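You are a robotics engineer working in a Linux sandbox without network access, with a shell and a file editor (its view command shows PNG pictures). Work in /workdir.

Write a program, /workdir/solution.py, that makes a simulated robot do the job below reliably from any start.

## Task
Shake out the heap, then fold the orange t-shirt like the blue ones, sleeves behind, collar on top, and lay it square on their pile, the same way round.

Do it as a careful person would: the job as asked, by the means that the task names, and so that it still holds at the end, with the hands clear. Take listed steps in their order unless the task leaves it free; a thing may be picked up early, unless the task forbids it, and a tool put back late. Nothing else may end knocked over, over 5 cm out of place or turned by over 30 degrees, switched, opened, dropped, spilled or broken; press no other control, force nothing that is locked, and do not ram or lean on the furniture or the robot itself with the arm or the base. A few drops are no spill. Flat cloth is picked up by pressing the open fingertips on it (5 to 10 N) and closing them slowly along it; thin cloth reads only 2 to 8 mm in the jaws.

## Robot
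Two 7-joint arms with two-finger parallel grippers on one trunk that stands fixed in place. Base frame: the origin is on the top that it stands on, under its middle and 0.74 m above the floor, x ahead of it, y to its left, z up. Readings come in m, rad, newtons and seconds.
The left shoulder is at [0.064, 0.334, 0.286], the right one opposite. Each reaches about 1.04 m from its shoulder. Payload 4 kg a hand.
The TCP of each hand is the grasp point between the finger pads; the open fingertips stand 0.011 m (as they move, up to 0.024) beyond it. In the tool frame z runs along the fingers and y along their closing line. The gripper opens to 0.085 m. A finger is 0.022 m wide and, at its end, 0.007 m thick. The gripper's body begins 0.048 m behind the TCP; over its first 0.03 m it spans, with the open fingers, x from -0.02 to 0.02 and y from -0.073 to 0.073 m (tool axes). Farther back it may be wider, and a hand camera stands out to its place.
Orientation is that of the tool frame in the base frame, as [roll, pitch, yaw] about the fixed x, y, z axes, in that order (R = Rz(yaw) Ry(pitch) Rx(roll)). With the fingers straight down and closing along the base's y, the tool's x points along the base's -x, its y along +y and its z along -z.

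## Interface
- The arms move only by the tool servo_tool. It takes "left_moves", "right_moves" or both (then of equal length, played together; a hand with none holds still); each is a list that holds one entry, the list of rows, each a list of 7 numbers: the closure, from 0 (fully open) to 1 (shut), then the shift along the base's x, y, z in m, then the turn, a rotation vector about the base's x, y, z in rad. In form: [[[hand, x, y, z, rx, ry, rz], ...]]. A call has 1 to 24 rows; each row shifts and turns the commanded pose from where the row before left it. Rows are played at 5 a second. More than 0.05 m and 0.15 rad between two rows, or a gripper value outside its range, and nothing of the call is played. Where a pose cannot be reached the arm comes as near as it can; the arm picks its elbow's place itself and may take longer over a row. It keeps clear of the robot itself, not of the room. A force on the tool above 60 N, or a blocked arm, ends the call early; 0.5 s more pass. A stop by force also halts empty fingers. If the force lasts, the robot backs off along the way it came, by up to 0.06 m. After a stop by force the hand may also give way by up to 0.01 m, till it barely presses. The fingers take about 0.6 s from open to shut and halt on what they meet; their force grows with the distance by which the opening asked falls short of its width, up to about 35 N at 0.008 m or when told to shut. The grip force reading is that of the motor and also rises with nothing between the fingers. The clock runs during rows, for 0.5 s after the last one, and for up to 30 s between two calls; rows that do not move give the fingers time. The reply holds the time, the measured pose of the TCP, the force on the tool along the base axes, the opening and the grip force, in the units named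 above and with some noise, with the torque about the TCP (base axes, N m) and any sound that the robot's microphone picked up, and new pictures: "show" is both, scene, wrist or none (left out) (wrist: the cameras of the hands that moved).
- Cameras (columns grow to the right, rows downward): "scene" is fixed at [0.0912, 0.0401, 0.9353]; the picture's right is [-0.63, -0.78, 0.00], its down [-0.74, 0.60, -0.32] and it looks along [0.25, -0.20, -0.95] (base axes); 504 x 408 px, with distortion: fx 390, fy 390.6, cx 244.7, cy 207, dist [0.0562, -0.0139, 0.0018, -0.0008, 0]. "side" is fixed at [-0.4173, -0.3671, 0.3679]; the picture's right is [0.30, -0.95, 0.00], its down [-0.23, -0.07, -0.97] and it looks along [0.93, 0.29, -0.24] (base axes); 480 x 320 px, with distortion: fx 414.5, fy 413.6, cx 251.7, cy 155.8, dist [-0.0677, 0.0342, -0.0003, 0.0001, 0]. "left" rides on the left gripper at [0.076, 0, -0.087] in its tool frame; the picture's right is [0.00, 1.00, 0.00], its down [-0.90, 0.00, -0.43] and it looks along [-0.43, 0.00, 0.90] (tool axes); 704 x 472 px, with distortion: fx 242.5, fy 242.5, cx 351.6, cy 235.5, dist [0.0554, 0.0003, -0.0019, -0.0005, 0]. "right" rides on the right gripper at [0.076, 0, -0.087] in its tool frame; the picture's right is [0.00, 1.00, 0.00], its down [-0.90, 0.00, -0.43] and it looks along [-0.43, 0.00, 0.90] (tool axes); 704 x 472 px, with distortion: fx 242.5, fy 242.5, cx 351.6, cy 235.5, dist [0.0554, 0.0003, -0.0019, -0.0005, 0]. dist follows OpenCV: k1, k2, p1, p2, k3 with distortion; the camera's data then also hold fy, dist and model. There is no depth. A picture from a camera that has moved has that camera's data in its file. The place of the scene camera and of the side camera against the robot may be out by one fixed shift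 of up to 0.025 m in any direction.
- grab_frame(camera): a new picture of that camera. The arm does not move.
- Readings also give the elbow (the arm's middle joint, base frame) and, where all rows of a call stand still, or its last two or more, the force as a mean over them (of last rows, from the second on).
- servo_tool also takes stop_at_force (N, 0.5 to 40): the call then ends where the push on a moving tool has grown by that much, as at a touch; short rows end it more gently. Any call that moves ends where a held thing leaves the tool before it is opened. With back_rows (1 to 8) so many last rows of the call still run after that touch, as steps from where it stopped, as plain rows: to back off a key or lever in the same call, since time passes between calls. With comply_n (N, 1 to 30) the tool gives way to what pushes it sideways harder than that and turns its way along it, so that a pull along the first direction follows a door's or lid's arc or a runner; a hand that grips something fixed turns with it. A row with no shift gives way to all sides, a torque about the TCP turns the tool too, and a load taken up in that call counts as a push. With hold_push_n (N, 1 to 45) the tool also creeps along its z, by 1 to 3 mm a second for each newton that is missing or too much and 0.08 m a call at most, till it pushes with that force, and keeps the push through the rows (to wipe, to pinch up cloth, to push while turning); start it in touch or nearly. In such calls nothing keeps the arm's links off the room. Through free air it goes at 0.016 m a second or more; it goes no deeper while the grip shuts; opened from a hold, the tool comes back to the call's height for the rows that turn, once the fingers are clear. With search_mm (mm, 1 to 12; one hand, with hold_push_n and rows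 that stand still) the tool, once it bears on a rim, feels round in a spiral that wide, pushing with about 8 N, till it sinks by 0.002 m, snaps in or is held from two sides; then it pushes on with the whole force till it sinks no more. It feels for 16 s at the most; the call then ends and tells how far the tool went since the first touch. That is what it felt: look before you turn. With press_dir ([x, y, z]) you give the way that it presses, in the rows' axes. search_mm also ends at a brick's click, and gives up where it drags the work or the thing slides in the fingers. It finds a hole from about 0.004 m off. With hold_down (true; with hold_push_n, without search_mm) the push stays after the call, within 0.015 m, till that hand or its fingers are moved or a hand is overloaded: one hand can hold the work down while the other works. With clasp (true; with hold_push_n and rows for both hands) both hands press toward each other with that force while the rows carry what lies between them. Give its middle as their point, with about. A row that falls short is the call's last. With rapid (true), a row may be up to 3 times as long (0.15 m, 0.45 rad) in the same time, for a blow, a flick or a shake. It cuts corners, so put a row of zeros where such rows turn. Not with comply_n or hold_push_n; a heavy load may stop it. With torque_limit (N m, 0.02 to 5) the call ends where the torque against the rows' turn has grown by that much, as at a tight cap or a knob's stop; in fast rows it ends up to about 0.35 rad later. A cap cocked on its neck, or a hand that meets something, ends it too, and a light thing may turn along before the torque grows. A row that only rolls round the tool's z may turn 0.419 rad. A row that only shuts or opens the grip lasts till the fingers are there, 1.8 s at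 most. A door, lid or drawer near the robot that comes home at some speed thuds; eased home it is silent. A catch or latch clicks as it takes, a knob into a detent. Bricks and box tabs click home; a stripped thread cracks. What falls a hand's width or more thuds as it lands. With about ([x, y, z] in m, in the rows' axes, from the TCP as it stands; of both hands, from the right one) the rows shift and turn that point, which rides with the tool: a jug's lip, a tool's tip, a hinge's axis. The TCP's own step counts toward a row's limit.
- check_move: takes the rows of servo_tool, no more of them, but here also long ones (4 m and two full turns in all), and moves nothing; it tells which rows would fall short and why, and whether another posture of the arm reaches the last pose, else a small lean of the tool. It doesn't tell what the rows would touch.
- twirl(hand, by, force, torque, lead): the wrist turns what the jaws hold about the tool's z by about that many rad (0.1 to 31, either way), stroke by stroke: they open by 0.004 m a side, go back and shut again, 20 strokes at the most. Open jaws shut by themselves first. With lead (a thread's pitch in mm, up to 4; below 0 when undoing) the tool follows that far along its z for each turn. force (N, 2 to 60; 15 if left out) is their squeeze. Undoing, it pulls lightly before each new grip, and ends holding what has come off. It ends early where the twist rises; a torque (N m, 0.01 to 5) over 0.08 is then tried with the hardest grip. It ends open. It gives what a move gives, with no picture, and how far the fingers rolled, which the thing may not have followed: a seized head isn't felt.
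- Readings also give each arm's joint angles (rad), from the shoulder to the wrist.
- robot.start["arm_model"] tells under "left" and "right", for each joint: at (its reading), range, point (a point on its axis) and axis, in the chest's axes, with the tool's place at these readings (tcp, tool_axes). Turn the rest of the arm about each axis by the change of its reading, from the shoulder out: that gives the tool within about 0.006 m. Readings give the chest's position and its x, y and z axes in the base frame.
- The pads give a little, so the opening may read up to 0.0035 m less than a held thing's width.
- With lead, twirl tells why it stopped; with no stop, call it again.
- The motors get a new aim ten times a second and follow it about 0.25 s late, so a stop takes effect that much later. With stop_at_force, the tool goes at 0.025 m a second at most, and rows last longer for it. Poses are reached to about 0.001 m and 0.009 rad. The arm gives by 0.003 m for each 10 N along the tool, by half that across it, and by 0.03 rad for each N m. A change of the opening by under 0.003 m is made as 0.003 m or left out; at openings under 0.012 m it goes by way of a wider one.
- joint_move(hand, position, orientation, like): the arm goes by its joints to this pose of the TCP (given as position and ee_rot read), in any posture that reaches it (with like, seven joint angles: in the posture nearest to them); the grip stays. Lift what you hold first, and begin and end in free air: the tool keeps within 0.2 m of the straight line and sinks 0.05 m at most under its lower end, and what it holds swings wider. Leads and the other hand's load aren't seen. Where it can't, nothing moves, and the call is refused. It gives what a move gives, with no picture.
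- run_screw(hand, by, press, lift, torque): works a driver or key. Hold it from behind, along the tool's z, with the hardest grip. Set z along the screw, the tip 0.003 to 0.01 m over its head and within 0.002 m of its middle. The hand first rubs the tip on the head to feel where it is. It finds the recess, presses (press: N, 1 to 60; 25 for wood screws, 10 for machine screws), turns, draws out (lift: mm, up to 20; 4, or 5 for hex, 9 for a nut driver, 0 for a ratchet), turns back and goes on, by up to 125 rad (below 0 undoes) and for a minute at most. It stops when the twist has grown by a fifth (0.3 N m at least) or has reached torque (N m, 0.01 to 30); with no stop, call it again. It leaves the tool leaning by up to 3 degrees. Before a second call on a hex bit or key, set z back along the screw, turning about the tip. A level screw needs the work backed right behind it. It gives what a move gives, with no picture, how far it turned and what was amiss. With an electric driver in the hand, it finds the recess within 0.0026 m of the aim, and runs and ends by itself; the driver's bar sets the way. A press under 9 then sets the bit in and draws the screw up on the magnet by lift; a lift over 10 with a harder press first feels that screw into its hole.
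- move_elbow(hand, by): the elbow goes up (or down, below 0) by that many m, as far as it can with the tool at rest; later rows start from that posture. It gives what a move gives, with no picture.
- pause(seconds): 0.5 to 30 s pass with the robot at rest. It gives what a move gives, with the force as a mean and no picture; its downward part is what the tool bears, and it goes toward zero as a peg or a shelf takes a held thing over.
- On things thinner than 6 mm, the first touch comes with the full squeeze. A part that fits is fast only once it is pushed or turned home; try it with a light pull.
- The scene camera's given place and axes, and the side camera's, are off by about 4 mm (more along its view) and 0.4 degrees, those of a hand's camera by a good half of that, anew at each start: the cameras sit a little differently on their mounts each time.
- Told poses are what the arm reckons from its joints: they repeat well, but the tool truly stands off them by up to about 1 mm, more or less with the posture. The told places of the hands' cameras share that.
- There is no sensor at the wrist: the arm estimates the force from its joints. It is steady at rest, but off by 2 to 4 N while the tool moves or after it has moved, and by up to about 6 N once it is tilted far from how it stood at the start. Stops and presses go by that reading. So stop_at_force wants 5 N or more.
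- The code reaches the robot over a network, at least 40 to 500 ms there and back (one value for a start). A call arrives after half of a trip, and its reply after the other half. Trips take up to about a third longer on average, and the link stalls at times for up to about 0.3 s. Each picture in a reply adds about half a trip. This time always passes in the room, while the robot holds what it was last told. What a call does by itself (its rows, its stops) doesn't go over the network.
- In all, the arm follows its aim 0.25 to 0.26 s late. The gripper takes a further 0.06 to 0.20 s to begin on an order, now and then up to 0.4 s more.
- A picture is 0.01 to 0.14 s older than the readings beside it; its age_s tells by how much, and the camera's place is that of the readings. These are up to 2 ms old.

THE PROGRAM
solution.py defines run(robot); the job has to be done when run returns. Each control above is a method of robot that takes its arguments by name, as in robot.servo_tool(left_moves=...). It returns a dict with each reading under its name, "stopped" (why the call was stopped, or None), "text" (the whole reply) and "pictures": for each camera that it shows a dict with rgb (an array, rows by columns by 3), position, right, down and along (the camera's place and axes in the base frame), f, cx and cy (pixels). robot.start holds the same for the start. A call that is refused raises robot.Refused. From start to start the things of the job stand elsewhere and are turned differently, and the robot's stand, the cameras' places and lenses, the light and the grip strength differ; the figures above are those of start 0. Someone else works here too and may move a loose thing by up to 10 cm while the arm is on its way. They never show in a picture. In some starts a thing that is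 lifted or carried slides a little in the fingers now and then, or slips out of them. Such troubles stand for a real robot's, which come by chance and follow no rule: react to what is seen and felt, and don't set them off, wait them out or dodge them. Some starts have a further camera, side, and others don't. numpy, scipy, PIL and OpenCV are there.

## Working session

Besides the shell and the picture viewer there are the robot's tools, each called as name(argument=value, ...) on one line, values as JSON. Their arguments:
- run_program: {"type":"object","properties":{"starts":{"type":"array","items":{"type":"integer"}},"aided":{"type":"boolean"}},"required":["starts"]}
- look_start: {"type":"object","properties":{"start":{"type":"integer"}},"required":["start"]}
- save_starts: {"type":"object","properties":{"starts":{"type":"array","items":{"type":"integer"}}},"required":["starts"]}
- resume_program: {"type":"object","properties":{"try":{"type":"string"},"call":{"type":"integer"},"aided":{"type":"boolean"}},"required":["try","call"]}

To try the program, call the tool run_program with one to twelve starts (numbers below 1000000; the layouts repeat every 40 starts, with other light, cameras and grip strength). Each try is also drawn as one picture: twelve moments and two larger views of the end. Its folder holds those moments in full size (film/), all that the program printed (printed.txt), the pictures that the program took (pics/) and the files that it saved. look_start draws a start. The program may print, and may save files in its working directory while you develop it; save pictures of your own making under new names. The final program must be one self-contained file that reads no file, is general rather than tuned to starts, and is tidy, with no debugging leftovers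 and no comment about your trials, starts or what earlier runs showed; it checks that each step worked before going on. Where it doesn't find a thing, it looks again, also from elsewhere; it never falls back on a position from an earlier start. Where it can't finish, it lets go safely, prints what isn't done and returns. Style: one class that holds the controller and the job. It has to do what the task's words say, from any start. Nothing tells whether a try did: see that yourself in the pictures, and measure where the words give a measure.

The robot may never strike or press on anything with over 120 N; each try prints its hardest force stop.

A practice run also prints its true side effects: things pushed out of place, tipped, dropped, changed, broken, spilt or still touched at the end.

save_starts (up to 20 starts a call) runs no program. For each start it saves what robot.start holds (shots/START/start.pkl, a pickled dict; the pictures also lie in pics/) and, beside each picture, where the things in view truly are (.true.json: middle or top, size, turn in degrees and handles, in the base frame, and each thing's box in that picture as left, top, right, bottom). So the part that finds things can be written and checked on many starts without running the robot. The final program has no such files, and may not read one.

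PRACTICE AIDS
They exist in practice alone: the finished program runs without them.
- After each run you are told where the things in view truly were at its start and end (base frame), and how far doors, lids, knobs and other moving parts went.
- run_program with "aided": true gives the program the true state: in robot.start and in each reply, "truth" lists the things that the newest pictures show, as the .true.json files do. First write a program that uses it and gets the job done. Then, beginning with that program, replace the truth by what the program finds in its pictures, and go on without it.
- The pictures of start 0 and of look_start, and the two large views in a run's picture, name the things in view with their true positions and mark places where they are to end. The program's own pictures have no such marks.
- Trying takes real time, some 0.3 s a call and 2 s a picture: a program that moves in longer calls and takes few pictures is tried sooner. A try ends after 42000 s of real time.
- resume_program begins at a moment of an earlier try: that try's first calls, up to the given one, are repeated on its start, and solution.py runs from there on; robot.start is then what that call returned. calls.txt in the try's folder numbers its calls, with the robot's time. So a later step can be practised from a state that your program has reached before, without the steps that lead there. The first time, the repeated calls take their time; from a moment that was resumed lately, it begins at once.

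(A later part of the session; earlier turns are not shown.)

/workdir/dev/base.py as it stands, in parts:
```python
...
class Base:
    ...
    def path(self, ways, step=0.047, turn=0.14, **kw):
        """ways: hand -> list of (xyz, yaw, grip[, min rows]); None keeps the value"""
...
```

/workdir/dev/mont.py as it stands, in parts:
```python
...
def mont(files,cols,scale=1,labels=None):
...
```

```bash
cd /workdir; cat dev/mock.py; cat dev/cloth.py; cat dev/x2.py
```

```text
"""Local stand-in for the robot: own cloth model, min-norm IK, simple renderer."""
import numpy as np, cv2, pickle, os, sys
sys.path.insert(0, '/workdir/dev')
from scipy.spatial.transform import Rotation as Rot
import cloth as C, kin
LAY = pickle.load(open('/workdir/dev/lay.pkl', 'rb'))
LAY[25]['pile'] = np.array([.35, .32]); LAY[25]['yaw'] = 93
HANDS = ('left', 'right')
def ext(w): return 0.024 - (0.0567 - np.sqrt(0.057 ** 2 - (w / 2 - 0.006) ** 2))
def starpoly(c, r):
    a = np.pi / 2 + np.arange(10) * np.pi / 5; k = np.where(np.arange(10) % 2, .42, 1.) * r
    return np.c_[c[0] + k * np.cos(a), c[1] + k * np.sin(a)]
TEX = np.zeros((2, 450, 500, 3), 'u1'); TEX[:] = (238, 150, 60)
px = lambda P: np.int32(np.asarray(P) * 1000 + [250, 10])
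for f in (0, 1):
    cv2.polylines(TEX[f], [px(C.OUT)], True, (205, 125, 45), 3); cv2.line(TEX[f], px((-.157, .02)), px((.157, .02)), (215, 130, 50), 2)
    cv2.ellipse(TEX[f], px((0, .42)), (58, 62 if f == 0 else 40), 0, 0, 360, (200, 120, 45), 3)
cv2.fillPoly(TEX[0], [px(starpoly((0, .265), .053))], (250, 246, 238))
PTEX = np.zeros((229, 189, 3), 'u1'); PTEX[:] = (85, 140, 200)
cv2.fillPoly(PTEX, [np.int32(starpoly((0, .06), .065) * 1000 + [94, 0])], (250, 250, 250)); cv2.ellipse(PTEX, (94, 229), (55, 55), 0, 0, 360, (65, 110, 170), 3)
POST = [(x, 0, .09, .023) for x in np.arange(-.09, .07, .03)] + [(0, 0, .015, .046), (0, 0, .05, .035)] + [(-.28 * (z - .1), 0, z, .02) for z in np.arange(.13, .9, .03)]
def spheres(p, R, P, w):
    loc = [(0, s * (w / 2 + .004), .008, .011) for s in (1, -1)] + [(0, s * (w / 2 + .008), -.02, .013) for s in (1, -1)] + [(0, s * (w / 2 * .6 + .028), -.06, .02) for s in (1, -1)]
    loc += [(0, 0, -.09, .04), (0, 0, -.125, .04), (0, 0, -.16, .042), (0, 0, -.2, .038), (0, 0, -.25, .042), (0, 0, -.31, .055), (.08, 0, -.098, .022), (.055, .025, -.165, .028), (.055, -.025, -.165, .028)]
    loc = np.array(loc); S = [np.c_[p + loc[:, :3] @ R.T, loc[:, 3]]]
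    S.append(np.c_[np.linspace(P[5], P[3], 6)[1:], [.042, .042, .046, .046, .065]]); S.append(np.c_[np.linspace(P[3], P[1], 8)[1:], [.048] * 6 + [.065]])
    S.append(np.c_[np.linspace([*P[1][:2], .2], [*P[1][:2], .02], 5), [.047] * 5])
    return np.concatenate(S)
ICO = None
def ico():
    from scipy.spatial import ConvexHull
    k = np.arange(26) + .5; z = 1 - 2 * k / 26; a = k * 2.39996; V = np.c_[np.sqrt(1 - z * z) * np.cos(a), np.sqrt(1 - z * z) * np.sin(a), z]
    return V * 1.06, ConvexHull(V).simplices
IV, IT = ico()
class Refused(Exception): pass
class Mock:
    Refused = Refused
    def __init__(s, start, heap=True, bend=0.022, film=None, slip=0.0):
        s.rng = np.random.RandomState(start); L = s.L = LAY[start % 40]; e = float(np.nanmedian(L['edge'][:2])); s.t = 0; s.notes = []; s.film = []; s.filming = film; s.slip = slip
        r2 = 2 ** .5
        if L['straight']: s.poly = np.array([(e, .6), (e, -.6), (e - .24, -.6), (e - .62, -.22), (-.15, -.22), (-.15, .22), (e - .62, .22), (e - .24, .6)]); s.poly = s.poly[cv2.convexHull(s.poly.astype('f4'), returnPoints=False)[:, 0]]
        else:
            uv = lambda u, v: ((u + v) / r2, (v - u) / r2)
            s.poly = np.array([uv(e, .58), uv(e, -.62), (-.24, -.55), (-.24, .1), (-.05, .29), (.58 * r2 - .29, .29)])
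        C.table(s.poly); C.F[0] = bend; s.setpile(L['pile'], np.radians(L['yaw']))
        C.CYL[0, 2:] = .047, .1
        s.arm = {h: kin.Arm(h) for h in HANDS}
        st = pickle.load(open(f'/workdir/shots/{start % 40}/start.pkl', 'rb')); s.st0 = st
        s.p = {}; s.R = {}; s.P = {}; s.w = {h: .085 for h in HANDS}; s.c = {h: 0. for h in HANDS}; s.hold = {h: None for h in HANDS}; s.force = {h: np.zeros(3) for h in HANDS}
        for h in HANDS: s.arm[h].q = np.array(st[h + '_joint angles']); s.p[h], s.R[h], s.P[h], _ = s.arm[h].fk(s.arm[h].q)
        s.cmd = {h: (s.p[h].copy(), s.R[h].copy()) for h in HANDS}; s.quiet = 0; s.mingap = 1; s.maxopen = 0
        s.tint = s.rng.uniform(.9, 1.1, 3) * s.rng.uniform(.75, 1.05)
        if heap: s.heap(np.array(L['heap']), start)
        s.start = s.reply(['scene']); s.start['arm_model'] = st['arm_model']
    def setpile(s, c, a):
        s.pc, s.pa = np.array(c, float), a; C.BOX[0, :2] = c; C.BOX[1, :2] = np.cos(a), np.sin(a); C.BOX[2, :2] = -np.sin(a), np.cos(a)
    def heap(s, c, seed):
        f = f'/workdir/dev/heap{seed % 13}.npy'
        if not os.path.exists(f):
            rng = np.random.RandomState(seed % 13); C.table([(-9, -9), (9, -9), (9, 9), (-9, 9)])
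            C.reset(np.c_[C.U + 2, np.full(C.N, .5)]); i = C.key((rng.uniform(-.13, .13), rng.uniform(.05, .36))); C.W[i] = 0; C.KV[:] = 0; C.TH[:, 0] = i
            for k in range(200): C.advance()
            for k in range(200):
                C.KV[i, :3] = .12 * np.sin(k * .09 + seed), .12 * np.cos(k * .07), -.22; C.advance()
            C.W[:] = 1; C.TH[:] = -1
            for k in range(260):
                d = C.X[:, :2] - C.X[:, :2].mean(0); n = np.linalg.norm(d, axis=1)[:, None]; C.EXT[:, :2] = -d / n * 25 * (n > .095) * (k < 160); C.advance()
            np.save(f, C.X[:, :3] - [*C.X[:, :2].mean(0), 0]); C.table(s.poly)
        C.reset(Rot.from_euler('z', s.rng.uniform(0, 7)).apply(np.load(f)) + [*c, 0])
        for k in range(30): C.advance()
    def flat(s, c, a, up=True):
        U = (C.U - [0, .21]) * [1 if up else -1, 1]; C.reset(Rot.from_euler('z', a - np.pi / 2).apply(np.c_[U, np.full(C.N, .05)]) + [*c, 0])
        for k in range(80): C.advance()
    def note(s, t):
        if not s.notes or s.notes[-1][1][:14] != t[:14] or s.t - s.notes[-1][0] > 3: s.notes.append((round(s.t, 1), t))
    def reply(s, cams=(), stopped=None):
        r = dict(t=s.t, stopped=stopped, text='', pictures={c: s.render(c) for c in cams})
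        for h in HANDS:
            w = s.w[h] if s.hold[h] is None or s.w[h] > .006 else .005
            r.update({h + '_position': s.p[h].round(4).tolist(), h + '_ee_rot': Rot.from_matrix(s.R[h]).as_euler('xyz').tolist(), h + '_force': (s.force[h] + s.rng.normal(0, .8, 3)).round(1).tolist(),
                      h + '_grip_width': round(w, 4), h + '_finger_force': 0, h + '_joint angles': s.arm[h].q.round(3).tolist(), h + '_elbow': s.P[h][3].tolist()})
        X = C.X[:, :3]; r['truth'] = [dict(name='orange t-shirt', centre=X.mean(0).tolist(), own_corners=X[C.KEYS[:4]].round(3).tolist(), neck=X[C.KEYS[4]].round(3).tolist(), lies_open=s.open(), top_z=float(X[:, 2].max()))]
        s.maxopen = max(s.maxopen, r['truth'][0]['lies_open'])
        return r
    def open(s):
        im = np.zeros((500, 500), 'u1')
        for t in np.int32((C.X[:, :2] - C.X[:, :2].mean(0))[C.T] * 500 * 16 + 250 * 16): cv2.fillConvexPoly(im, t, 1, shift=4)
        return round(im.sum() * 4e-6 / .1425, 2)
    def camera(s, c):
        if c in HANDS:
            R = s.R[c]; a = np.array([-.43, 0, .9]); a /= np.linalg.norm(a); r = np.array([0, 1., 0])
            return dict(position=s.p[c] + R @ [.076, 0, -.087], right=R @ r, down=R @ np.cross(a, r), along=R @ a, f=242.5, fy=242.5, cx=351.6, cy=235.5, dist=[0] * 5), 704, 472
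        if c == 'film':
            a = np.array([-.62, .25, -.75]); a /= np.linalg.norm(a); r = np.cross(a, [0, 0, 1]); r /= np.linalg.norm(r)
            return dict(position=np.array([.28, -.05, .12]) - a * 1.1, right=r, down=np.cross(a, r), along=a, f=420, fy=420, cx=200, cy=160, dist=[0] * 5), 400, 320
        p = s.st0['pictures'][c]; return {**{k: np.array(p[k]) for k in ('position', 'right', 'down', 'along')}, **{k: p[k] for k in ('f', 'cx', 'cy')}, 'fy': p['f'], 'dist': [0] * 5}, p['rgb'].shape[1], p['rgb'].shape[0]
    def render(s, c):
        p, W, H = s.camera(c); B = np.array([p['right'], p['down'], p['along']]); o = p['position']
        V = [C.X[:, :3]]; A = [np.c_[C.U, C.NRM[:, 2], C.NRM[:, 0] + .5 * C.NRM[:, 1]]]; T = [np.c_[C.T, np.ones(C.NT)]]; n = C.N
        ex, ey = C.BOX[1, :3], C.BOX[2, :3]; q = np.array([(-1, -1), (1, -1), (1, 1), (-1, 1)]); top = np.r_[s.pc, .042] + q[:, :1] * ex * .0945 + q[:, 1:] * ey * .1145
        V += [top, top * [1, 1, 0]]; A += [np.c_[(q + 1) * [94, 114], q]] * 2; T += [np.array([(0, 1, 2, 3), (0, 2, 3, 3)] + [t for i in range(4) for t in ((i, (i + 1) % 4, i + 4, 4), ((i + 1) % 4, i + 4, (i + 1) % 4 + 4, 4))]) + [n, n, n, 0]]; n += 8
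        for h in HANDS + ('post',):
            S = np.array(POST) if h == 'post' else spheres(s.p[h], s.R[h], s.P[h], s.w[h])
            if c == 'film' and h != 'post': S = np.r_[S[:9], S[12:13], S[-6:]]
            for i, x in enumerate(S):
                if h == c and 6 <= i <= 14: continue
                V.append(x[:3] + IV * x[3]); A.append(np.c_[IV, IV[:, 0]]); T.append(np.c_[IT + n, np.full(len(IT), 5 if h == 'post' or i < 8 else 6)]); n += len(IV)
        V = (np.concatenate(V) - o) @ B.T; T = np.concatenate(T); z = np.where(V[:, 2] > .02, V[:, 2], -1)
        C.RV[:n, :3] = np.c_[V[:, 0] / z * p['f'] + p['cx'], V[:, 1] / z * p['f'] + p['cy'], 1 / z]; C.RA[:n] = np.concatenate(A); C.RT[:len(T)] = T; C.I[4:7] = len(T), W, H
        u, v = np.meshgrid((np.arange(W, dtype='f4') - p['cx']) / p['f'], (np.arange(H, dtype='f4') - p['cy']) / p['f']); d = np.stack([u, v, np.ones_like(u)], -1) @ B
        k = -o[2] / np.minimum(d[..., 2], -1e-6); g = o[:2] + d[..., :2] * k[..., None]; on = ((g @ C.TAB[:C.I[3], :2].T + C.TAB[:C.I[3], 2]) < 0).all(-1)
        C.ZB[:H, :W] = np.where(on, 1 / k, 0); C.IB[:] = 0; C.raster(); m = C.IB[:H, :W]; a = C.AB[:H, :W]
        im = np.where(on[..., None], np.float32([92, 135, 108]), np.float32([205, 175, 135]))
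        for i, f in ((1, 0), (2, 1)):
            b = a[m == i]; t = px(b[:, :2]); im[m == i] = TEX[f][t[:, 1].clip(0, 449), t[:, 0].clip(0, 499)] * (.55 + .45 * np.abs(b[:, 2] * .95 + .25 * b[:, 3]))[:, None]
        t = np.int32(a[m == 3]); im[m == 3] = PTEX[t[:, 1].clip(0, 228), t[:, 0].clip(0, 188)]; im[m == 4] = 40, 75, 120
        im[m == 5] = 45; im[m == 6] = 200 + 30 * a[m == 6][:, 2:3]
        zb = C.ZB[:H, :W]; dep = 1 / np.maximum(zb, .5); im *= (1 - np.clip((dep - cv2.GaussianBlur(dep, (0, 0), 2.5)) * 50, 0, .3) * (zb > 0))[..., None]
        p['rgb'] = np.clip(cv2.GaussianBlur(im, (0, 0), .7) * s.tint + s.rng.normal(0, 2, (H, W, 1)), 0, 255).astype('u1'); return p
    def grab_frame(s, camera): s.wait(.3); return s.reply([camera])
    def pause(s, seconds): s.wait(seconds); return s.reply()
    def wait(s, t):
        for k in range(int(round(t / .1))): s.tick({h: (s.p[h], s.R[h], s.w[h]) for h in HANDS})
    def shot(s, tag=''):
        im = s.render('film')['rgb'][..., ::-1].copy(); cv2.putText(im, f'{s.t:.1f} {tag}', (3, 16), 0, .5, (0, 255, 255), 1); s.film.append(im)
    def catch(s, h):
        L = (C.X[:, :3] - s.p[h]) @ s.R[h]; w = s.w[h]
        ok = (abs(L[:, 0]) < .0125) & (abs(L[:, 1]) < w / 2 + .009) & (L[:, 2] < ext(w) + .0065) & (L[:, 2] > -.05) & (C.W > 0)
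        if not ok.any(): return
        i = np.nonzero(ok)[0]; L = L[i]; lay = np.clip(ext(w) - L[:, 2], 0, .03)
        y = L[:, 1]; lo, hi = max(y.min() - .006, -w / 2), min(y.max() + .006, w / 2); m = (lo + hi) / 2; half = (hi - lo) / 2
        E = np.c_[L[:, 0], np.tanh((y - m) / .004) * (.0022 + lay * .3), .021 - np.clip(half - abs(y - m), -.0, .05) * .9 - lay * .5]
        s.hold[h] = dict(i=i, L=L, E=E, w=w); C.W[i] = 0
        C.TH[:, HANDS.index(h)] = i[np.argmin(C.GEO[:, i], axis=1)]
    def drop(s, h):
        if s.hold[h] is not None: C.W[s.hold[h]['i']] = 1; s.hold[h] = None; C.TH[:, HANDS.index(h)] = -1
    def tick(s, goal):
        """0.1 s"""
        moving = False
        for h in HANDS:
            p, R, w = goal[h]; w = np.clip(w, s.w[h] - .016, s.w[h] + .016)
            if w < s.w[h] - 1e-4 and s.hold[h] is None and s.w[h] > .008: s.catch(h)
            if w > s.w[h] + 1e-4 and w > .012: s.drop(h)
            mv = np.abs(p - s.p[h]).max() > 1e-5 or np.abs(R - s.R[h]).max() > 1e-4
            if mv:
                s.p[h], s.R[h], s.P[h], _ = s.arm[h].ik(p, R); e = np.linalg.norm(s.p[h] - p); a = Rot.from_matrix(s.R[h] @ R.T).magnitude()
                if e > .004 or a > .06: s.note(f'short {h} {e:.3f} {a:.2f} at {p.round(2)} q {s.arm[h].q.round(2)}')
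            k = s.hold[h]; moving |= k is not None and (mv or w != s.w[h]); s.w[h] = w
            if k is not None:
                f = np.clip(1 - w / k['w'], 0, 1); L = k['L'] + (k['E'] - k['L']) * [f, f, np.sqrt(1 - (1 - f) ** 2)]; x = s.p[h] + L @ s.R[h].T; x[:, 2] = np.maximum(x[:, 2], .002)
                C.KV[k['i'], :3] = (x - C.X[k['i'], :3]) / .1
                if s.slip and s.p[h][2] > .08 and mv and s.rng.rand() < s.slip: s.drop(h); s.note('slip ' + h)
            tips = s.p[h] + np.array([(x, y * (w / 2 + .004), ext(w)) for x in (-.011, .011) for y in (-1, 1)]) @ s.R[h].T
            d = tips[:, :2] - s.pc; g = np.where((abs(d @ C.BOX[1, :2]) < .0945) & (abs(d @ C.BOX[2, :2]) < .1145), .042, 0) - tips[:, 2]
            s.force[h] = np.array([0., 0, max(0, g.max() + .002) * 3300])
            if s.force[h][2] > 25: s.note(f'press {h} {s.force[h][2]:.0f} N at {s.p[h].round(3)}')
        if all(s.hold[h] is not None for h in HANDS):
            a, b = s.hold['left']['i'], s.hold['right']['i']; over = (np.linalg.norm(C.X[a, None, :3] - C.X[b, :3], axis=2) - C.GEO[np.ix_(a, b)]).max()
            d = s.p['right'] - s.p['left']; f = max(0, over) * 300 * d / np.linalg.norm(d); s.force['left'] += f; s.force['right'] -= f
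            if over > .03: s.note(f'overstretch {over:.3f}')
        S = {h: spheres(s.p[h], s.R[h], s.P[h], s.w[h]) for h in HANDS}; S['post'] = np.array(POST); S['l'] = S['left'][:15]; S['r'] = S['right'][:15]; S['lb'] = S['left'][-9:]; S['rb'] = S['right'][-9:]
        for a, b in (('left', 'right'), ('left', 'post'), ('right', 'post'), ('l', 'lb'), ('r', 'rb')):
            g = np.linalg.norm(S[a][:, None, :3] - S[b][:, :3], axis=2) - S[a][:, None, 3] - S[b][:, 3]; s.mingap = min(s.mingap, g.min())
            if g.min() < 0: s.note(f'HIT {a}-{b} {g.min():.3f} {np.unravel_index(g.argmin(), g.shape)} L{s.p["left"].round(2)} R{s.p["right"].round(2)}')
        for h in HANDS:
            if (S[h][4:15, 2] - S[h][4:15, 3]).min() < 0: s.note('HIT table ' + h)
        s.t += .1; held = any(k is not None for k in s.hold.values())
        if held: s.quiet = 0
        if s.quiet < 12: C.advance(80); s.quiet += 1
        if s.filming and held and round(s.t * 10) % s.filming == 0: s.shot()
    def servo_tool(s, left_moves=None, right_moves=None, rapid=False, stop_at_force=None, show=None, **kw):
        mv = {h: np.array(m[0], float) for h, m in (('left', left_moves), ('right', right_moves)) if m}; n = len(next(iter(mv.values()))); k = 3 if rapid else 1
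        for m in mv.values():
            if len(m) != n or not 1 <= n <= 24 or np.linalg.norm(m[:, 1:4], axis=1).max() > .05 * k or np.linalg.norm(m[:, 4:], axis=1).max() > .15 * k or m[:, 0].min() < 0 or m[:, 0].max() > 1: raise Refused('bad rows')
        s.wait(.2); f0 = {h: s.force[h].copy() for h in mv}; aim = {h: [(s.p[h], s.R[h], s.w[h])] for h in HANDS}
< truncated lines 176-201 >
....125, 0.385), (0.048, 0.42), (0.028, 0.403)]
OUT = np.array(HALF + [(0, 0.398)] + [(-x, y) for x, y in HALF[::-1]])
def inside(P, m=0.0):
    c = (OUT * 1000).astype('f4'); return np.array([cv2.pointPolygonTest(c, (float(p[0] * 1000), float(p[1] * 1000)), True) > m * 1000 for p in P])
def mesh(h=0.0175):
    B = np.concatenate([np.linspace(a, b, max(1, round(np.linalg.norm(b - a) / h)), endpoint=False) for a, b in zip(OUT, np.roll(OUT, -1, 0))])
    G = np.array([((i + 0.5 * (j % 2)) * h, j * h * 0.866) for i in range(-20, 20) for j in range(35)])
    G = G[inside(G, h * 0.55)] ; G += np.random.RandomState(0).uniform(-.12, .12, G.shape) * h
    U = np.r_[B, G]; T = Delaunay(U).simplices
    a = np.cross(np.c_[U[T[:, 1]] - U[T[:, 0]], np.zeros(len(T))], np.c_[U[T[:, 2]] - U[T[:, 0]], np.zeros(len(T))])[:, 2]
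    k = inside(U[T].mean(1), 0.001) & (abs(a) > 2e-5); T = T[k]; a = a[k]; T[a < 0] = T[a < 0][:, ::-1]
    return U, T
U, TRI = mesh(); N = len(U); NT = len(TRI)
ed = {}
for t in TRI:
    for k in range(3): ed.setdefault(tuple(sorted((t[k], t[(k + 1) % 3]))), []).append(t[(k + 2) % 3])
i4 = lambda a: np.ascontiguousarray(a, 'i4'); f4 = lambda a: np.ascontiguousarray(a, 'f4')
keys = list(ed); np.random.RandomState(1).shuffle(keys)
E = i4(keys); NE = len(E); EL = f4(np.linalg.norm(U[E[:, 0]] - U[E[:, 1]], axis=1))
BI = i4([list(k) + ed[k] for k in keys if len(ed[k]) == 2]); NB = len(BI)
BK = []
for b in BI:
    w = np.linalg.svd(np.c_[U[b], np.ones(4)].T)[2][-1]; BK.append(w / np.linalg.norm(w))
BK = f4(BK); T = i4(TRI)
D = np.linalg.norm(U[:, None] - U[None], axis=2)
img = np.zeros((450, 500), 'u1'); cv2.fillPoly(img, [np.int32(OUT * 1000 + [250, 10])], 1); img = cv2.dilate(img, np.ones((5, 5)))
vis = np.ones((N, N), bool)
for s in np.linspace(0.05, 0.95, 14):
    q = np.int32((U[:, None] * s + U[None] * (1 - s)) * 1000 + [250, 10]); vis &= img[q[..., 1], q[..., 0]] > 0
GEO = f4(dijkstra(D * vis)); RD = f4(D)
X = np.zeros((N, 4), 'f4'); P = X.copy(); V = X.copy(); KV = X.copy(); X0 = X.copy(); NRM = X.copy(); EXT = X.copy()
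W = np.ones(N, 'f4'); TH = np.zeros((N, 2), 'i4') - 1; PIN = np.zeros(N, 'f4')
MAXP = 120000
PA = np.zeros((MAXP, 4), 'i4'); PT = np.zeros(MAXP, 'f4'); I = np.zeros(8, 'i4')
# 0 bend, 1 mu table, 2 mu self, 3 drag, 4 compress, 5 travel, 6 max speed, 7 rebuild at, 8 normal drag
F = np.zeros(16, 'f4'); F[:5] = [0.05, 0.7, 0.5, 0.6, 0.1]; F[8] = 6.0
TAB = np.zeros((24, 4), 'f4'); BOX = np.zeros((3, 4), 'f4'); CYL = f4([[0, 0, 0.058, 0.1], [0.06, 0.33, 0.05, 0.3], [0.06, -0.33, 0.05, 0.3]])
LO = np.zeros((NE, 4), 'f4'); HI = LO.copy(); ORD = i4(np.arange(NE)); VO = i4(np.arange(N))
DT = 0.00125; TK = 0.0042; MARG = 0.007; RAD = TK + MARG
def _step():
    for it in range(I[0]):
        mv = 0.0
        for i in range(N):
            x = X[i]; P[i] = x
            if W[i] > 0.0:
                v = V[i]; n = NRM[i]; d = dot(v, n)
                v = v * (1.0 - F[3] * DT) - n * (d * (abs(d) * 2.0 + 0.3) * F[8] * DT) + (vec(0.0, 0.0, -9.81) + EXT[i]) * DT
            else: v = KV[i]
            X[i] = x + v * DT
        for k in range(NB):
            a = BI[k, 0]; b = BI[k, 1]; c = BI[k, 2]; e = BI[k, 3]; q = BK[k]
            r = (X[a] * q.x + X[b] * q.y + X[c] * q.z + X[e] * q.w) * F[0] + (V[a] * q.x + V[b] * q.y + V[c] * q.z + V[e] * q.w) * (DT * 0.04)
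            X[a] -= r * (q.x * W[a]); X[b] -= r * (q.y * W[b]); X[c] -= r * (q.z * W[c]); X[e] -= r * (q.w * W[e])
        for rep in range(2):
            for k in range(NE):
                a = E[k, 0]; b = E[k, 1]; v = X[b] - X[a]; d = sqrt(dot(v, v)) + 1e-9
                s = d - EL[k]
                s = (max(s, 0.0) + min(s, 0.0) * F[4]) / (d * (W[a] + W[b] + 1e-9))
                X[a] += v * (s * W[a]); X[b] -= v * (s * W[b])
        for i in range(N):
            for k in range(2):
                a = TH[i, k]
                if a >= 0 and W[i] > 0.0:
                    v = X[i] - X[a]; d = sqrt(dot(v, v)); s = GEO[i, a] * 1.02 + 0.002
                    if d > s: X[i] -= v * (0.3 * (d - s) / d)
        for i in range(N):
            v = X[i] - P[i]; mv = max(mv, dot(v, v))
        F[5] += 2.0 * sqrt(mv) + 0.00002
        if F[5] > F[7]:
            F[5] = 0.0; F[7] = MARG; np_ = 0
            for k in range(NE):
                LO[k] = min(X[E[k, 0]], X[E[k, 1]]); HI[k] = max(X[E[k, 0]], X[E[k, 1]]) + RAD
            for k in range(1, NE):
                a = ORD[k]; s = dot(LO[a], vec(0.0, 1.0, 0.0)); j = k
                while j > 0 and LO[ORD[j - 1], 1] > s:
                    ORD[j] = ORD[j - 1]; j -= 1
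                ORD[j] = a
            for k in range(NE):
                a = ORD[k]; lo = LO[a]; hi = HI[a]
                for j in range(k + 1, NE):
                    b = ORD[j]; v = max(LO[b] - hi, lo - HI[b])
                    if v.y > 0.0: break
                    if max(v.x, v.z) < 0.0 and np_ < 100000:
                        if min(min(RD[E[a, 0], E[b, 0]], RD[E[a, 0], E[b, 1]]), min(RD[E[a, 1], E[b, 0]], RD[E[a, 1], E[b, 1]])) > 0.024:
                            PA[np_, 0] = E[a, 0]; PA[np_, 1] = E[a, 1]; PA[np_, 2] = E[b, 0]; PA[np_, 3] = E[b, 1]; PT[np_] = -1.0; np_ += 1
            I[1] = np_
            for k in range(NT):
                a = T[k, 0]; b = T[k, 1]; c = T[k, 2]
                lo = min(min(X[a], X[b]), X[c]) - RAD; hi = max(max(X[a], X[b]), X[c]) + RAD
                for i in range(N):
                    v = max(X[i] - hi, lo - X[i])
                    if max(max(v.x, v.y), v.z) < 0.0 and np_ < MAXP:
                        if min(min(RD[i, a], RD[i, b]), RD[i, c]) > 0.012:
                            PA[np_, 0] = i; PA[np_, 1] = a; PA[np_, 2] = b; PA[np_, 3] = c; PT[np_] = -1.0; np_ += 1
            I[2] = np_
        now = F[5]
        for k in range(I[2]):
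            if PT[k] > now: continue
            a = PA[k, 0]; b = PA[k, 1]; c = PA[k, 2]; e = PA[k, 3]
            if k < I[1]:
                u = P[b] - P[a]; v = P[e] - P[c]; r = P[a] - P[c]
                uu = dot(u, u); vv = dot(v, v); uv = dot(u, v); ur = dot(u, r); vr = dot(v, r)
                s = min(max((uv * vr - vv * ur) / (uu * vv - uv * uv + 1e-14), 0.0), 1.0)
                t = min(max((uv * s + vr) / (vv + 1e-12), 0.0), 1.0); s = min(max((uv * t - ur) / (uu + 1e-12), 0.0), 1.0)
                ka = 1.0 - s; kb = s; kc = t - 1.0; ke = -t
                ok = min(min(s, 1.0 - s), min(t, 1.0 - t))
            else:
                u = P[c] - P[b]; v = P[e] - P[b]; r = P[a] - P[b]
                uu = dot(u, u); vv = dot(v, v); uv = dot(u, v); ur = dot(u, r); vr = dot(v, r); d = 1.0 / (uu * vv - uv * uv + 1e-14)
                s = max((vv * ur - uv * vr) * d, 0.0); t = max((uu * vr - uv * ur) * d, 0.0); d = 1.0 / max(s + t, 1.0); s *= d; t *= d
                ka = 1.0; kb = s + t - 1.0; kc = -s; ke = -t; ok = 1.0
            r = P[a] * ka + P[b] * kb + P[c] * kc + P[e] * ke; d = sqrt(dot(r, r)) + 1e-9
            PT[k] = now + (d - TK) * 0.9
            if d > TK + 0.001 or ok <= 0.0: continue
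            n = r / d; v = X[a] * ka + X[b] * kb + X[c] * kc + X[e] * ke
            s = min(TK, d + 0.00015) - dot(v, n)
            if s > 0.0:
                v = v - r; v = v - n * dot(v, n); t = sqrt(dot(v, v)) + 1e-12
                r = (n * s - v * min(1.0, F[2] * s / t)) / (ka * ka * W[a] + kb * kb * W[b] + kc * kc * W[c] + ke * ke * W[e] + 0.02)
                X[a] += r * (ka * W[a]); X[b] += r * (kb * W[b]); X[c] += r * (kc * W[c]); X[e] += r * (ke * W[e])
        mv = 0.0
        for i in range(N):
            x = X[i]
            if W[i] > 0.0:
                for k in range(3):
                    q = CYL[k]; v = vec(x.x - q.x, x.y - q.y, 0.0); d = dot(v, v)
                    if d < q.z * q.z and x.z < q.w:
                        d = sqrt(d) + 1e-9
                        if q.w - x.z < q.z - d: x = vec(x.x, x.y, q.w)
                        else: x += v * (q.z / d - 1.0)
                g = 0.0022
                if x.z < 0.046:
                    v = x - BOX[0]; uu = dot(v, BOX[1]); vv = dot(v, BOX[2]); s = 0.098 - abs(uu); t = 0.117 - abs(vv)
                    if s > 0.0 and t > 0.0:
                        if 0.0442 - x.z < min(s, t): g = 0.0442
                        elif s < t: x += BOX[1] * (s * uu / abs(uu))
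                        else: x += BOX[2] * (t * vv / abs(vv))
                s = g - x.z
                if s > 0.0:
                    t = -1.0; n = vec(0.0, 0.0, 0.0)
                    for k in range(I[3]):
                        d = dot(vec(x.x, x.y, 1.0), TAB[k])
                        if d > t:
                            t = d; n = TAB[k]
                    if t < 0.0 and s < 0.04:
                        if -t < s: x -= vec(n.x, n.y, 0.0) * t
                        else:
                            v = x - P[i]; v = vec(v.x, v.y, 0.0)
                            x = x + vec(0.0, 0.0, s) - v * min(1.0, F[1] * s / (sqrt(dot(v, v)) + 1e-12))
                    if x.z < -0.74: x = vec(P[i, 0], P[i, 1], -0.74)
                X[i] = x
            v = (x - P[i]) / DT; d = sqrt(dot(v, v)) + 1e-9
            V[i] = v * min(1.0, 2.0 / d); mv = max(mv, d)
        F[6] = mv
    for i in range(N): NRM[i] = 0.0
    for k in range(NT):
        a = T[k, 0]; b = T[k, 1]; c = T[k, 2]; n = cross(X[b] - X[a], X[c] - X[a]); NRM[a] += n; NRM[b] += n; NRM[c] += n
    for i in range(N):
        n = NRM[i]; NRM[i] = n / (sqrt(dot(n, n)) + 1e-12)
step = C(_step, globals())
# rasteriser: RV = (u, v, 1/depth), RA = attributes
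RV = np.zeros((6000, 4), 'f4'); RA = RV.copy(); RT = np.zeros((8000, 4), 'i4'); ZB = np.zeros((720, 720), 'f4'); AB = np.zeros((720, 720, 4), 'f4'); IB = np.zeros((720, 720), 'i4')
def _raster():
    for k in range(I[4]):
        a = RV[RT[k, 0]]; b = RV[RT[k, 1]]; c = RV[RT[k, 2]]
        lo = min(min(a, b), c); hi = max(max(a, b), c)
        d = (b.x - a.x) * (c.y - a.y) - (b.y - a.y) * (c.x - a.x)
        if lo.z <= 0.0 or abs(d) < 1e-6: continue
        m = RT[k, 3]
        if m == 1 and d > 0.0: m = 2
        for y in range(max(int(lo.y), 0), min(int(hi.y) + 1, I[6])):
            for x in range(max(int(lo.x), 0), min(int(hi.x) + 1, I[5])):
                px = x - a.x; py = y - a.y
                s = (px * (c.y - a.y) - py * (c.x - a.x)) / d; t = (py * (b.x - a.x) - px * (b.y - a.y)) / d
                if s >= 0.0 and t >= 0.0 and s + t <= 1.0:
                    u = (1.0 - s - t) * a.z; s *= b.z; t *= c.z; z = u + s + t
                    if z > ZB[y, x]:
                        ZB[y, x] = z; IB[y, x] = m; AB[y, x] = (RA[RT[k, 0]] * u + RA[RT[k, 1]] * s + RA[RT[k, 2]] * t) / z
raster = C(_raster, globals())
def key(p): return int(np.argmin(np.linalg.norm(U - p, axis=1)))
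KEYS = [key((-.157, 0)), key((.157, 0)), key((.235, .335)), key((-.235, .335)), key((0, .398))]
def advance(n=8): I[0] = n; step()
def reset(x): X[:, :3] = x; P[:] = X; V[:] = 0; F[5] = 1; F[7] = 0; W[:] = 1; TH[:] = -1; EXT[:] = 0
def table(poly):
    poly = np.array(poly, float); c = poly.mean(0); I[3] = len(poly)
    for k, (a, b) in enumerate(zip(poly, np.roll(poly, -1, 0))):
        n = np.array([b[1] - a[1], a[0] - b[0]]); n /= np.linalg.norm(n); n *= np.sign(n @ (a - c)); TAB[k, :3] = [*n, -n @ a]
if __name__ == '__main__':
    import time
    table([(-2, -2), (2, -2), (2, 2), (-2, 2)]); BOX[0, :2] = 5; BOX[1, 0] = BOX[2, 1] = 1
    print(N, NE, NT)
    for kb in (0.1, 0.05, 0.02, 0.01):
        F[0] = kb
        # 5 cm folded flap, left to settle
        x = np.c_[U[:, 0] + 1, U[:, 1], np.full(N, .0022)]; r = 0.012; s = 0.09 - U[:, 1]; a = np.clip(s / r, 0, np.pi); m = s > 0
        x[m, 1] = (0.09 - r * np.sin(a) + np.maximum(s - np.pi * r, 0))[m]; x[m, 2] += (r - r * np.cos(a))[m]
        reset(x); t = time.time()
        for i in range(200): advance()
        print(kb, 'top', X[:, 2].max(), 'hem', X[KEYS[0], :3], 'ymin', X[:, 1].min(), time.time() - t, I[1:3], F[6])
import sys,time; sys.path.insert(0,'/workdir/dev')
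from mock import *; from mont import mont
exec(open('/workdir/dev/base.py').read())
os.chdir('/tmp')
ims=[]
bend=float(sys.argv[1])
for mode in ('hem','col','side'):
    m=Mock(32,heap=False,bend=bend); m.flat((.37,-.1),0.,False); b=Base(m); t0=time.time()
    for h,y in (('left',.4),('right',-.4)): b.posture(h,[.4,y,.3],0.)
    def P(x,y,z): return np.array([O[0]+y,x+O[1],z])
    def org(): i=C.key((0,.2)); return C.X[i,:2]-[C.U[i,1],C.U[i,0]]
    O=org()
    def pinch(at,yaw,w=.04):
        b.fast({h:[(np.r_[p[:2],.12],yaw[h],closure(w))] for h,p in at.items()})
        b.path({h:[(np.r_[p[:2],.025],None,None),(np.r_[p[:2],.0255],None,1),(None,None,1,2)] for h,p in at.items()})
    def park(): b.fast({'left':[([.4,.4,.3],None,0)],'right':[([.4,-.4,.3],None,0)]}); m.film.append(m.topview())
    for s in (1,-1):
        K={'left':(.147,.015),'right':(.212,.315)}
        pinch({h:P(s*x,y,0) for h,(x,y) in K.items()},{h:0. for h in K},.03)
        f=.1
        b.path({h:[(P(s*(f+(x-f)*np.cos(a)),y,.026+(x-f)*.6*np.sin(a)+.01*a/np.pi),None,1,1) for a in np.linspace(0,np.pi,9)[1:]]+[(None,None,closure(.025)),(P(s*(2*f-x),y,.12),None,None)] for h,(x,y) in K.items()})
        park(); print(org()-O); O=org()
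    def edges(y):
        k=abs(C.X[:,0]-O[0]-y)<.015; return {'left':C.X[k,1].max()-O[1]-.012,'right':C.X[k,1].min()-O[1]+.012}
    yaw={'left':np.pi/2,'right':-np.pi/2}
    y0,y1=(.02,.375) if mode=='hem' else (.375,.02); X=edges(y0); print(X)
    pinch({h:P(x,y0,0) for h,x in X.items()},{h:0 for h in X} if mode=='x' else yaw,.035)
    b.path({h:[(P(x,(y0+y1)/2+(y0-y1)/2*np.cos(a),.026+.12*np.sin(a)+.02*a/np.pi),None,1,1) for a in np.linspace(0,np.pi,15)[1:]]+[(None,None,closure(.025)),(P(x,y1,.14),None,None)] for h,x in X.items()})
    park(); X=edges(y1); print(X,C.X[:,2].max(),np.ptp(C.X[:,:2],axis=0))
    ex,ey=C.BOX[1,:2],C.BOX[2,:2]
    Q=lambda x,y,z:np.r_[m.pc+ex*x+ey*y,z]
    if mode!='side':
        pinch({h:P(x,y1,0) for h,x in X.items()},yaw,.06)
        b.path({h:[(P(x,.2,.24),None,1,8),(None,None,1,3)] for h,x in X.items()}); m.shot()
        b.path({h:[(Q(x,-.1,.27),None,1,8),(Q(x,-.09,.24),None,1,2),(Q(x,-.0,.17),None,1,4)] for h,x in X.items()}); m.shot()
        b.path({h:[(Q(x,.075,.075),None,1,4),(None,None,closure(.03)),(Q(x,.075,.16),None,None)] for h,x in X.items()})
    else:
        Y={'left':.02,'right':.17}; x=edges(.1)['left']
        pinch({h:P(x,y,0) for h,y in Y.items()},{'left':-np.pi,'right':0},.05)
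        b.path({h:[(P(x+.03,y,.085),None,1,3),(Q(-.05,.095-y,.085),None,1,8)] for h,y in Y.items()}); m.shot()
        b.path({h:[(Q(.085,.095-y,.075),None,1,8)] for h,y in Y.items()}); m.shot()
        b.path({h:[(None,None,closure(.03)),(Q(.085,.095-y,.16),None,None)] for h,y in Y.items()})
    b.fast({'left':[([.3,.6,.3],None,0)],'right':[([.4,-.4,.3],None,0)]}); m.film.append(m.topview()); m.shot()
    ims+=m.film[1:]; print(time.time()-t0,m.t,[n[1][:20] for n in m.notes[:5]],C.X[:,2].max())
cv2.imwrite(f'/workdir/v/x{bend}.png',mont(ims,6,.8))
```

```bash
cd /workdir; ls runs; ls runs/005_start32 runs/005_start32/pics runs/005_start32/film; ls v; tail -30 dev/mock.py | head -26; cat dev/mont.py dev/geo.py
```

```text
003_start10
004_start0
004_start1
004_start13
004_start17
004_start2
004_start24
004_start3
004_start31
004_start39
004_start5
004_start7
004_start9
005_start10
005_start13
005_start17
005_start2
005_start24
005_start25
005_start30
005_start32
005_start33
005_start34
005_start5
005_start64
runs/005_start32:
calls.txt
film
film.png
hist.pkl
log.txt
m01_heap.png
m02_rope.png
m03_diam.png
m04_flat.png
m05_flat.png
pics
printed.txt
solution.py

runs/005_start32/film:
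00_0s.png
01_17s.png
02_22s.png
03_41s.png
04_60s.png
05_66s.png
06_76s.png
07_86s.png
08_99s.png
09_118s.png
10_125s.png
11_138s.png

runs/005_start32/pics:
000_left.json
000_left.png
000_right.json
000_right.png
000_scene.json
000_scene.png
000_side.json
000_side.png
007_right.json
007_right.png
012_right.json
012_right.png
016_side.json
016_side.png
019_left.json
019_left.png
023_left.json
023_left.png
027_side.json
027_side.png
033_right.json
033_right.png
037_left.json
037_left.png
038_right.json
038_right.png
042_side.json
042_side.png
047_right.json
047_right.png
052_left.json
052_left.png
053_right.json
053_right.png
057_side.json
057_side.png
062_right.json
062_right.png
a.png
sc0.png
sc1.png
top0.png
top1.png
x0.015.png
x0.025.png
        s.t += .1; held = any(k is not None for k in s.hold.values())
        if held: s.quiet = 0
        if s.quiet < 12: C.advance(80); s.quiet += 1
        if s.filming and held and round(s.t * 10) % s.filming == 0: s.shot()
    def servo_tool(s, left_moves=None, right_moves=None, rapid=False, stop_at_force=None, show=None, **kw):
        mv = {h: np.array(m[0], float) for h, m in (('left', left_moves), ('right', right_moves)) if m}; n = len(next(iter(mv.values()))); k = 3 if rapid else 1
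        for m in mv.values():
            if len(m) != n or not 1 <= n <= 24 or np.linalg.norm(m[:, 1:4], axis=1).max() > .05 * k or np.linalg.norm(m[:, 4:], axis=1).max() > .15 * k or m[:, 0].min() < 0 or m[:, 0].max() > 1: raise Refused('bad rows')
        s.wait(.2); f0 = {h: s.force[h].copy() for h in mv}; aim = {h: [(s.p[h], s.R[h], s.w[h])] for h in HANDS}
        for i in range(n):
            sub = 2
            if stop_at_force: sub = max(2, int(max(np.linalg.norm(m[i, 1:4]) for m in mv.values()) / .0025))
            if all(np.linalg.norm(m[i, 1:]) < .001 for m in mv.values()) and any(m[i, 0] != s.c[h] for h, m in mv.items()): sub = 8
            for h in HANDS:
                r = mv[h][i] if h in mv else np.r_[s.c[h], np.zeros(6)]; s.c[h] = r[0]
                for j in range(sub):
                    p, R, w = aim[h][-1]; aim[h].append((p + r[1:4] / sub, Rot.from_rotvec(r[4:] / sub).as_matrix() @ R, .085 * (1 - r[0])))
        N = len(aim['left']); stopped = None
        for i in range(1, N + 5):
            a, b = min(i, N - 1), min(max(i - 1, 0), N - 1)
            s.tick({h: ((aim[h][a][0] + aim[h][b][0]) / 2, aim[h][b][1], aim[h][b][2]) for h in HANDS})
            if stop_at_force and any(np.linalg.norm(s.force[h] - f0[h]) > stop_at_force for h in mv): stopped = 'stopped at touch'; s.wait(.4); break
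        s.wait(.2)
        return s.reply({'wrist': list(mv), 'scene': ['scene'], 'both': ['scene', *mv]}.get(show, ()), stopped)
    def joint_move(s, hand, position, orientation, like=None):
        a = s.arm[hand]; a.q = np.array(like, float); s.p[hand], s.R[hand], s.P[hand], _ = a.ik(np.array(position), Rot.from_euler('xyz', orientation).as_matrix(), 40); s.wait(7); return s.reply()
import cv2,numpy as np,sys
def mont(files,cols,scale=1,labels=None):
    ims=[]
    for i,f in enumerate(files):
        im=cv2.imread(f) if isinstance(f,str) else f.copy()
        if im is None: im=np.zeros_like(ims[0]); 
        else:
            if scale!=1: im=cv2.resize(im,None,fx=scale,fy=scale,interpolation=cv2.INTER_AREA if scale<1 else cv2.INTER_CUBIC)
        if labels: cv2.putText(im,str(labels[i]),(3,16),0,0.55,(0,255,255),2)
        ims.append(im)
    h=max(i.shape[0] for i in ims);w=max(i.shape[1] for i in ims)
    rows=(len(ims)+cols-1)//cols
    out=np.zeros((rows*h,cols*w,3),np.uint8)
    for i,im in enumerate(ims):
        out[i//cols*h:i//cols*h+im.shape[0],i%cols*w:i%cols*w+im.shape[1]]=im
    return out
import cv2,numpy as np,pickle,json
def project(p,P):
    P=np.asarray(P,float)
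    d=P-np.asarray(p['position'])
    z=d@np.asarray(p['along']); zz=np.maximum(z,1e-6)
    x=d@np.asarray(p['right'])/zz; y=d@np.asarray(p['down'])/zz
    k1,k2,p1,p2,k3=p.get('dist',[0]*5)
    r2=x*x+y*y
    ok=(z>0.01)&(r2<4)
    r2=np.minimum(r2,4)
    s=1+k1*r2+k2*r2*r2+k3*r2**3
    u=(x*s+2*p1*x*y+p2*(r2+2*x*x))*p['f']+p['cx']
    v=(y*s+p1*(r2+2*y*y)+2*p2*x*y)*p.get('fy',p['f'])+p['cy']
    return np.where(ok,u,-1e3),np.where(ok,v,-1e3)
def top(p,x0=-0.5,x1=0.9,y0=-0.9,y1=0.9,res=0.004,z=0):
    xs=np.arange(x1,x0,-res);ys=np.arange(y1,y0,-res)
    X,Y=np.meshgrid(xs,ys,indexing='ij')
    u,v=project(p,np.stack([X,Y,np.full_like(X,z)],-1))
    h,w=p['rgb'].shape[:2]
    ok=(u>=0)&(u<w-1)&(v>=0)&(v<h-1)
    return cv2.remap(p['rgb'],u.astype('f4'),v.astype('f4'),cv2.INTER_LINEAR),ok
def loadpic(f):
    p=json.load(open(f.replace('.png','.json')))
    p['rgb']=cv2.imread(f)[...,::-1].copy()
    for k in ('position','right','down','along','dist'): p[k]=np.array(p[k],float)
    return p
```

View /workdir/start0/pics/000_scene.png

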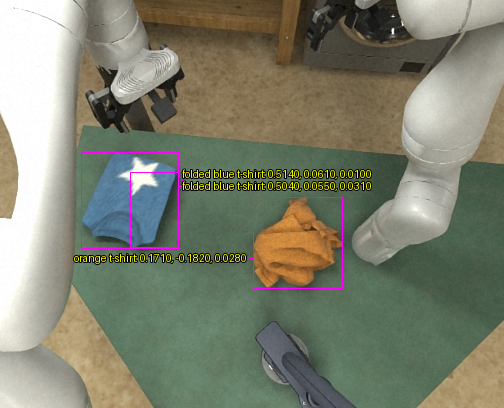

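```bash
cd /workdir; python3 -c "
import sys; sys.path.insert(0,'dev')
from mont import *
import glob
fs=[]
for s in (32,24,34):
    for f in sorted(glob.glob(f'runs/005_start{s}/m0*.png')): fs.append(cv2.imread(f)[50:400,150:620])
cv2.imwrite('v/a.png',mont(fs,5,.8))
"; cat runs/005_start32/log.txt | cut -c1-260
```

```text
posture left [-0.32 -0.06  0.    1.78  0.    1.42  0.32] [-0.19, -0.068, 0.131, 1.785, 0.005, 1.422, 0.321] 7.1
posture right [-0.42 -0.04  0.    1.76  0.    1.42  0.42] [-0.407, -0.035, 0.016, 1.756, 0.0, 1.421, 0.422] 16.7
   truth {'own_corners': [[0.434, -0.09, 0.002], [0.363, -0.031, 0.002], [0.323, -0.024, 0.001], [0.452, -0.154, 0.001]], 'neck': [0.275, -0.143, 0.002], 'lies_open': 0.2, 'top_z': 0.073}
[21.6 / 59s] looked heap l [0.3301, 0.4201, 0.35] F[-0.4, -2.3, -1.0] w0.0853 r [0.43, -0.1079, 0.4208] F[0.7, 1.4, 0.3] w0.0853
[33.8 / 565s] pinched l [0.3301, 0.4201, 0.35] F[-0.4, -2.2, -1.2] w0.0853 r [0.465, -0.134, 0.0258] F[0.1, 0.4, 0.2] w0.0065
   truth {'own_corners': [[0.436, -0.097, 0.002], [0.368, -0.032, 0.002], [0.323, -0.024, 0.001], [0.449, -0.136, 0.006]], 'neck': [0.275, -0.143, 0.002], 'lies_open': 0.19, 'top_z': 0.073}
[40.9 / 888s] hung l [0.3301, 0.42, 0.35] F[-0.2, -2.3, -1.3] w0.0853 r [0.3602, -0.0073, 0.5404] F[0.9, -0.3, -1.1] w0.0061
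   truth {'own_corners': [[0.282, -0.034, 0.268], [0.389, 0.028, 0.104], [0.37, -0.005, 0.112], [0.346, -0.007, 0.518]], 'neck': [0.281, -0.026, 0.311], 'lies_open': 0.12, 'top_z': 0.542}
[46.8 / 1153s] rope l [0.4195, 0.1421, 0.2998] F[-1.2, 0.5, -1.1] w0.0853 r [0.3606, -0.3184, 0.0504] F[0.4, 2.4, -2.4] w0.0061
   truth {'own_corners': [[0.312, -0.143, 0.002], [0.398, 0.088, 0.009], [0.344, 0.046, 0.001], [0.345, -0.32, 0.03]], 'neck': [0.298, -0.169, 0.002], 'lies_open': 0.36, 'top_z': 0.055}
span 0.384572668590515
[59.9 / 1943s] pinched l [0.3915, 0.0649, 0.0256] F[0.1, -1.3, -1.5] w0.004 r [0.3606, -0.3184, 0.0504] F[0.4, 2.4, -2.3] w0.0061
   truth {'own_corners': [[0.312, -0.143, 0.002], [0.396, 0.077, 0.023], [0.358, 0.042, 0.001], [0.345, -0.32, 0.03]], 'neck': [0.298, -0.169, 0.002], 'lies_open': 0.33, 'top_z': 0.056}
[63.5 / 2089s] hang l [0.2201, 0.092, 0.3502] F[-1.3, -1.1, -2.4] w0.004 r [0.219, -0.3077, 0.3511] F[1.0, -0.3, -2.3] w0.0061
[65.7 / 2170s] shaken l [0.2198, 0.0914, 0.32] F[0.6, -1.8, -1.5] w0.004 r [0.2204, -0.308, 0.3195] F[1.1, -0.3, -1.5] w0.0061
   truth {'own_corners': [[0.22, -0.127, 0.104], [0.224, 0.104, 0.318], [0.206, -0.036, 0.001], [0.205, -0.311, 0.299]], 'neck': [0.181, -0.274, 0.089], 'lies_open': 0.17, 'top_z': 0.322}
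[71.1 / 2334s] laid l [0.5154, 0.0924, 0.1004] F[-1.4, -0.1, -1.1] w0.04 r [0.5148, -0.3076, 0.0999] F[0.4, -0.8, -1.0] w0.0403
   truth {'own_corners': [[0.34, -0.11, 0.002], [0.533, 0.101, 0.005], [0.212, -0.016, 0.001], [0.494, -0.312, 0.011]], 'neck': [0.271, -0.265, 0.002], 'lies_open': 0.66, 'top_z': 0.033}
[76.3 / 2350s] looked diam l [0.3295, 0.4195, 0.3487] F[-1.5, -0.3, 0.5] w0.0853 r [0.435, -0.1075, 0.4195] F[0.0, 0.3, 0.0] w0.0853
depth [ 0.125 -0.005 -0.002  0.019]
pair (2, 3) 0.3659744387856717
[86.4 / 2499s] pinched l [0.2307, -0.029, 0.0272] F[1.5, -1.4, 3.8] w0.0043 r [0.4765, -0.3001, 0.0274] F[0.1, 1.5, 4.7] w0.0083
   truth {'own_corners': [[0.339, -0.115, 0.002], [0.534, 0.082, 0.005], [0.214, -0.014, 0.002], [0.496, -0.315, 0.015]], 'neck': [0.279, -0.25, 0.002], 'lies_open': 0.59, 'top_z': 0.033}
[90.9 / 2701s] hang l [0.2194, 0.0915, 0.3788] F[-0.4, -2.4, -2.8] w0.0043 r [0.2177, -0.3069, 0.378] F[1.1, 3.8, -2.3] w0.0083
[93.0 / 2773s] shaken l [0.2198, 0.092, 0.3507] F[0.7, -2.2, -0.9] w0.0043 r [0.2205, -0.3082, 0.3501] F[0.5, 3.5, -1.2] w0.0083
   truth {'own_corners': [[0.218, -0.317, 0.078], [0.241, -0.022, 0.046], [0.219, 0.114, 0.326], [0.224, -0.332, 0.337]], 'neck': [0.211, -0.122, 0.238], 'lies_open': 0.12, 'top_z': 0.355}
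[99.0 / 2938s] laid l [0.5445, 0.0914, 0.0968] F[1.2, 0.4, -1.6] w0.0403 r [0.5452, -0.3099, 0.0987] F[0.7, 0.8, -1.1] w0.0403
   truth {'own_corners': [[0.304, -0.319, 0.002], [0.277, -0.024, 0.002], [0.541, 0.091, 0.015], [0.545, -0.332, 0.016]], 'neck': [0.443, -0.129, 0.006], 'lies_open': 0.64, 'top_z': 0.03}
[103.3 / 2951s] looked flat l [0.3302, 0.42, 0.3517] F[1.0, -0.1, -2.0] w0.085 r [0.4497, -0.1083, 0.42] F[0.4, 1.3, -1.2] w0.0853
depth [ 0.    -0.011 -0.     0.025]
pair (0, 1) 0.27043462921226163
[118.4 / 3176s] pinched l [0.2959, -0.0365, 0.0258] F[-0.1, -4.8, -1.1] w0.004 r [0.3214, -0.3047, 0.0262] F[-0.3, 3.2, 1.6] w0.0047
   truth {'own_corners': [[0.315, -0.309, 0.012], [0.284, -0.029, 0.007], [0.542, 0.092, 0.015], [0.531, -0.334, 0.016]], 'neck': [0.441, -0.128, 0.006], 'lies_open': 0.58, 'top_z': 0.029}
[122.9 / 3278s] hang l [0.1488, 0.0275, 0.4504] F[-0.4, -3.2, -2.1] w0.004 r [0.1497, -0.2444, 0.45] F[0.5, 3.3, -0.5] w0.0047
[125.3 / 3324s] shaken l [0.1502, 0.0273, 0.42] F[0.0, -3.9, 0.4] w0.004 r [0.1499, -0.2431, 0.4193] F[1.7, 3.8, 0.1] w0.0047
   truth {'own_corners': [[0.143, -0.247, 0.405], [0.14, 0.035, 0.401], [0.137, 0.023, 0.07], [0.116, -0.26, 0.101]], 'neck': [0.187, -0.127, 0.019], 'lies_open': 0.14, 'top_z': 0.419}
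[131.7 / 3430s] laid l [0.5447, 0.0261, 0.099] F[1.2, -0.4, 0.4] w0.04 r [0.5437, -0.2439, 0.0988] F[0.6, 0.8, 0.4] w0.0396
   truth {'own_corners': [[0.524, -0.247, 0.019], [0.534, 0.026, 0.019], [0.264, 0.095, 0.014], [0.296, -0.349, 0.003]], 'neck': [0.208, -0.135, 0.002], 'lies_open': 0.8, 'top_z': 0.032}
[137.1 / 3444s] looked flat l [0.3302, 0.4196, 0.35] F[0.7, -0.5, -1.2] w0.0853 r [0.4162, -0.1087, 0.4212] F[-0.1, 0.7, 1.1] w0.085
```

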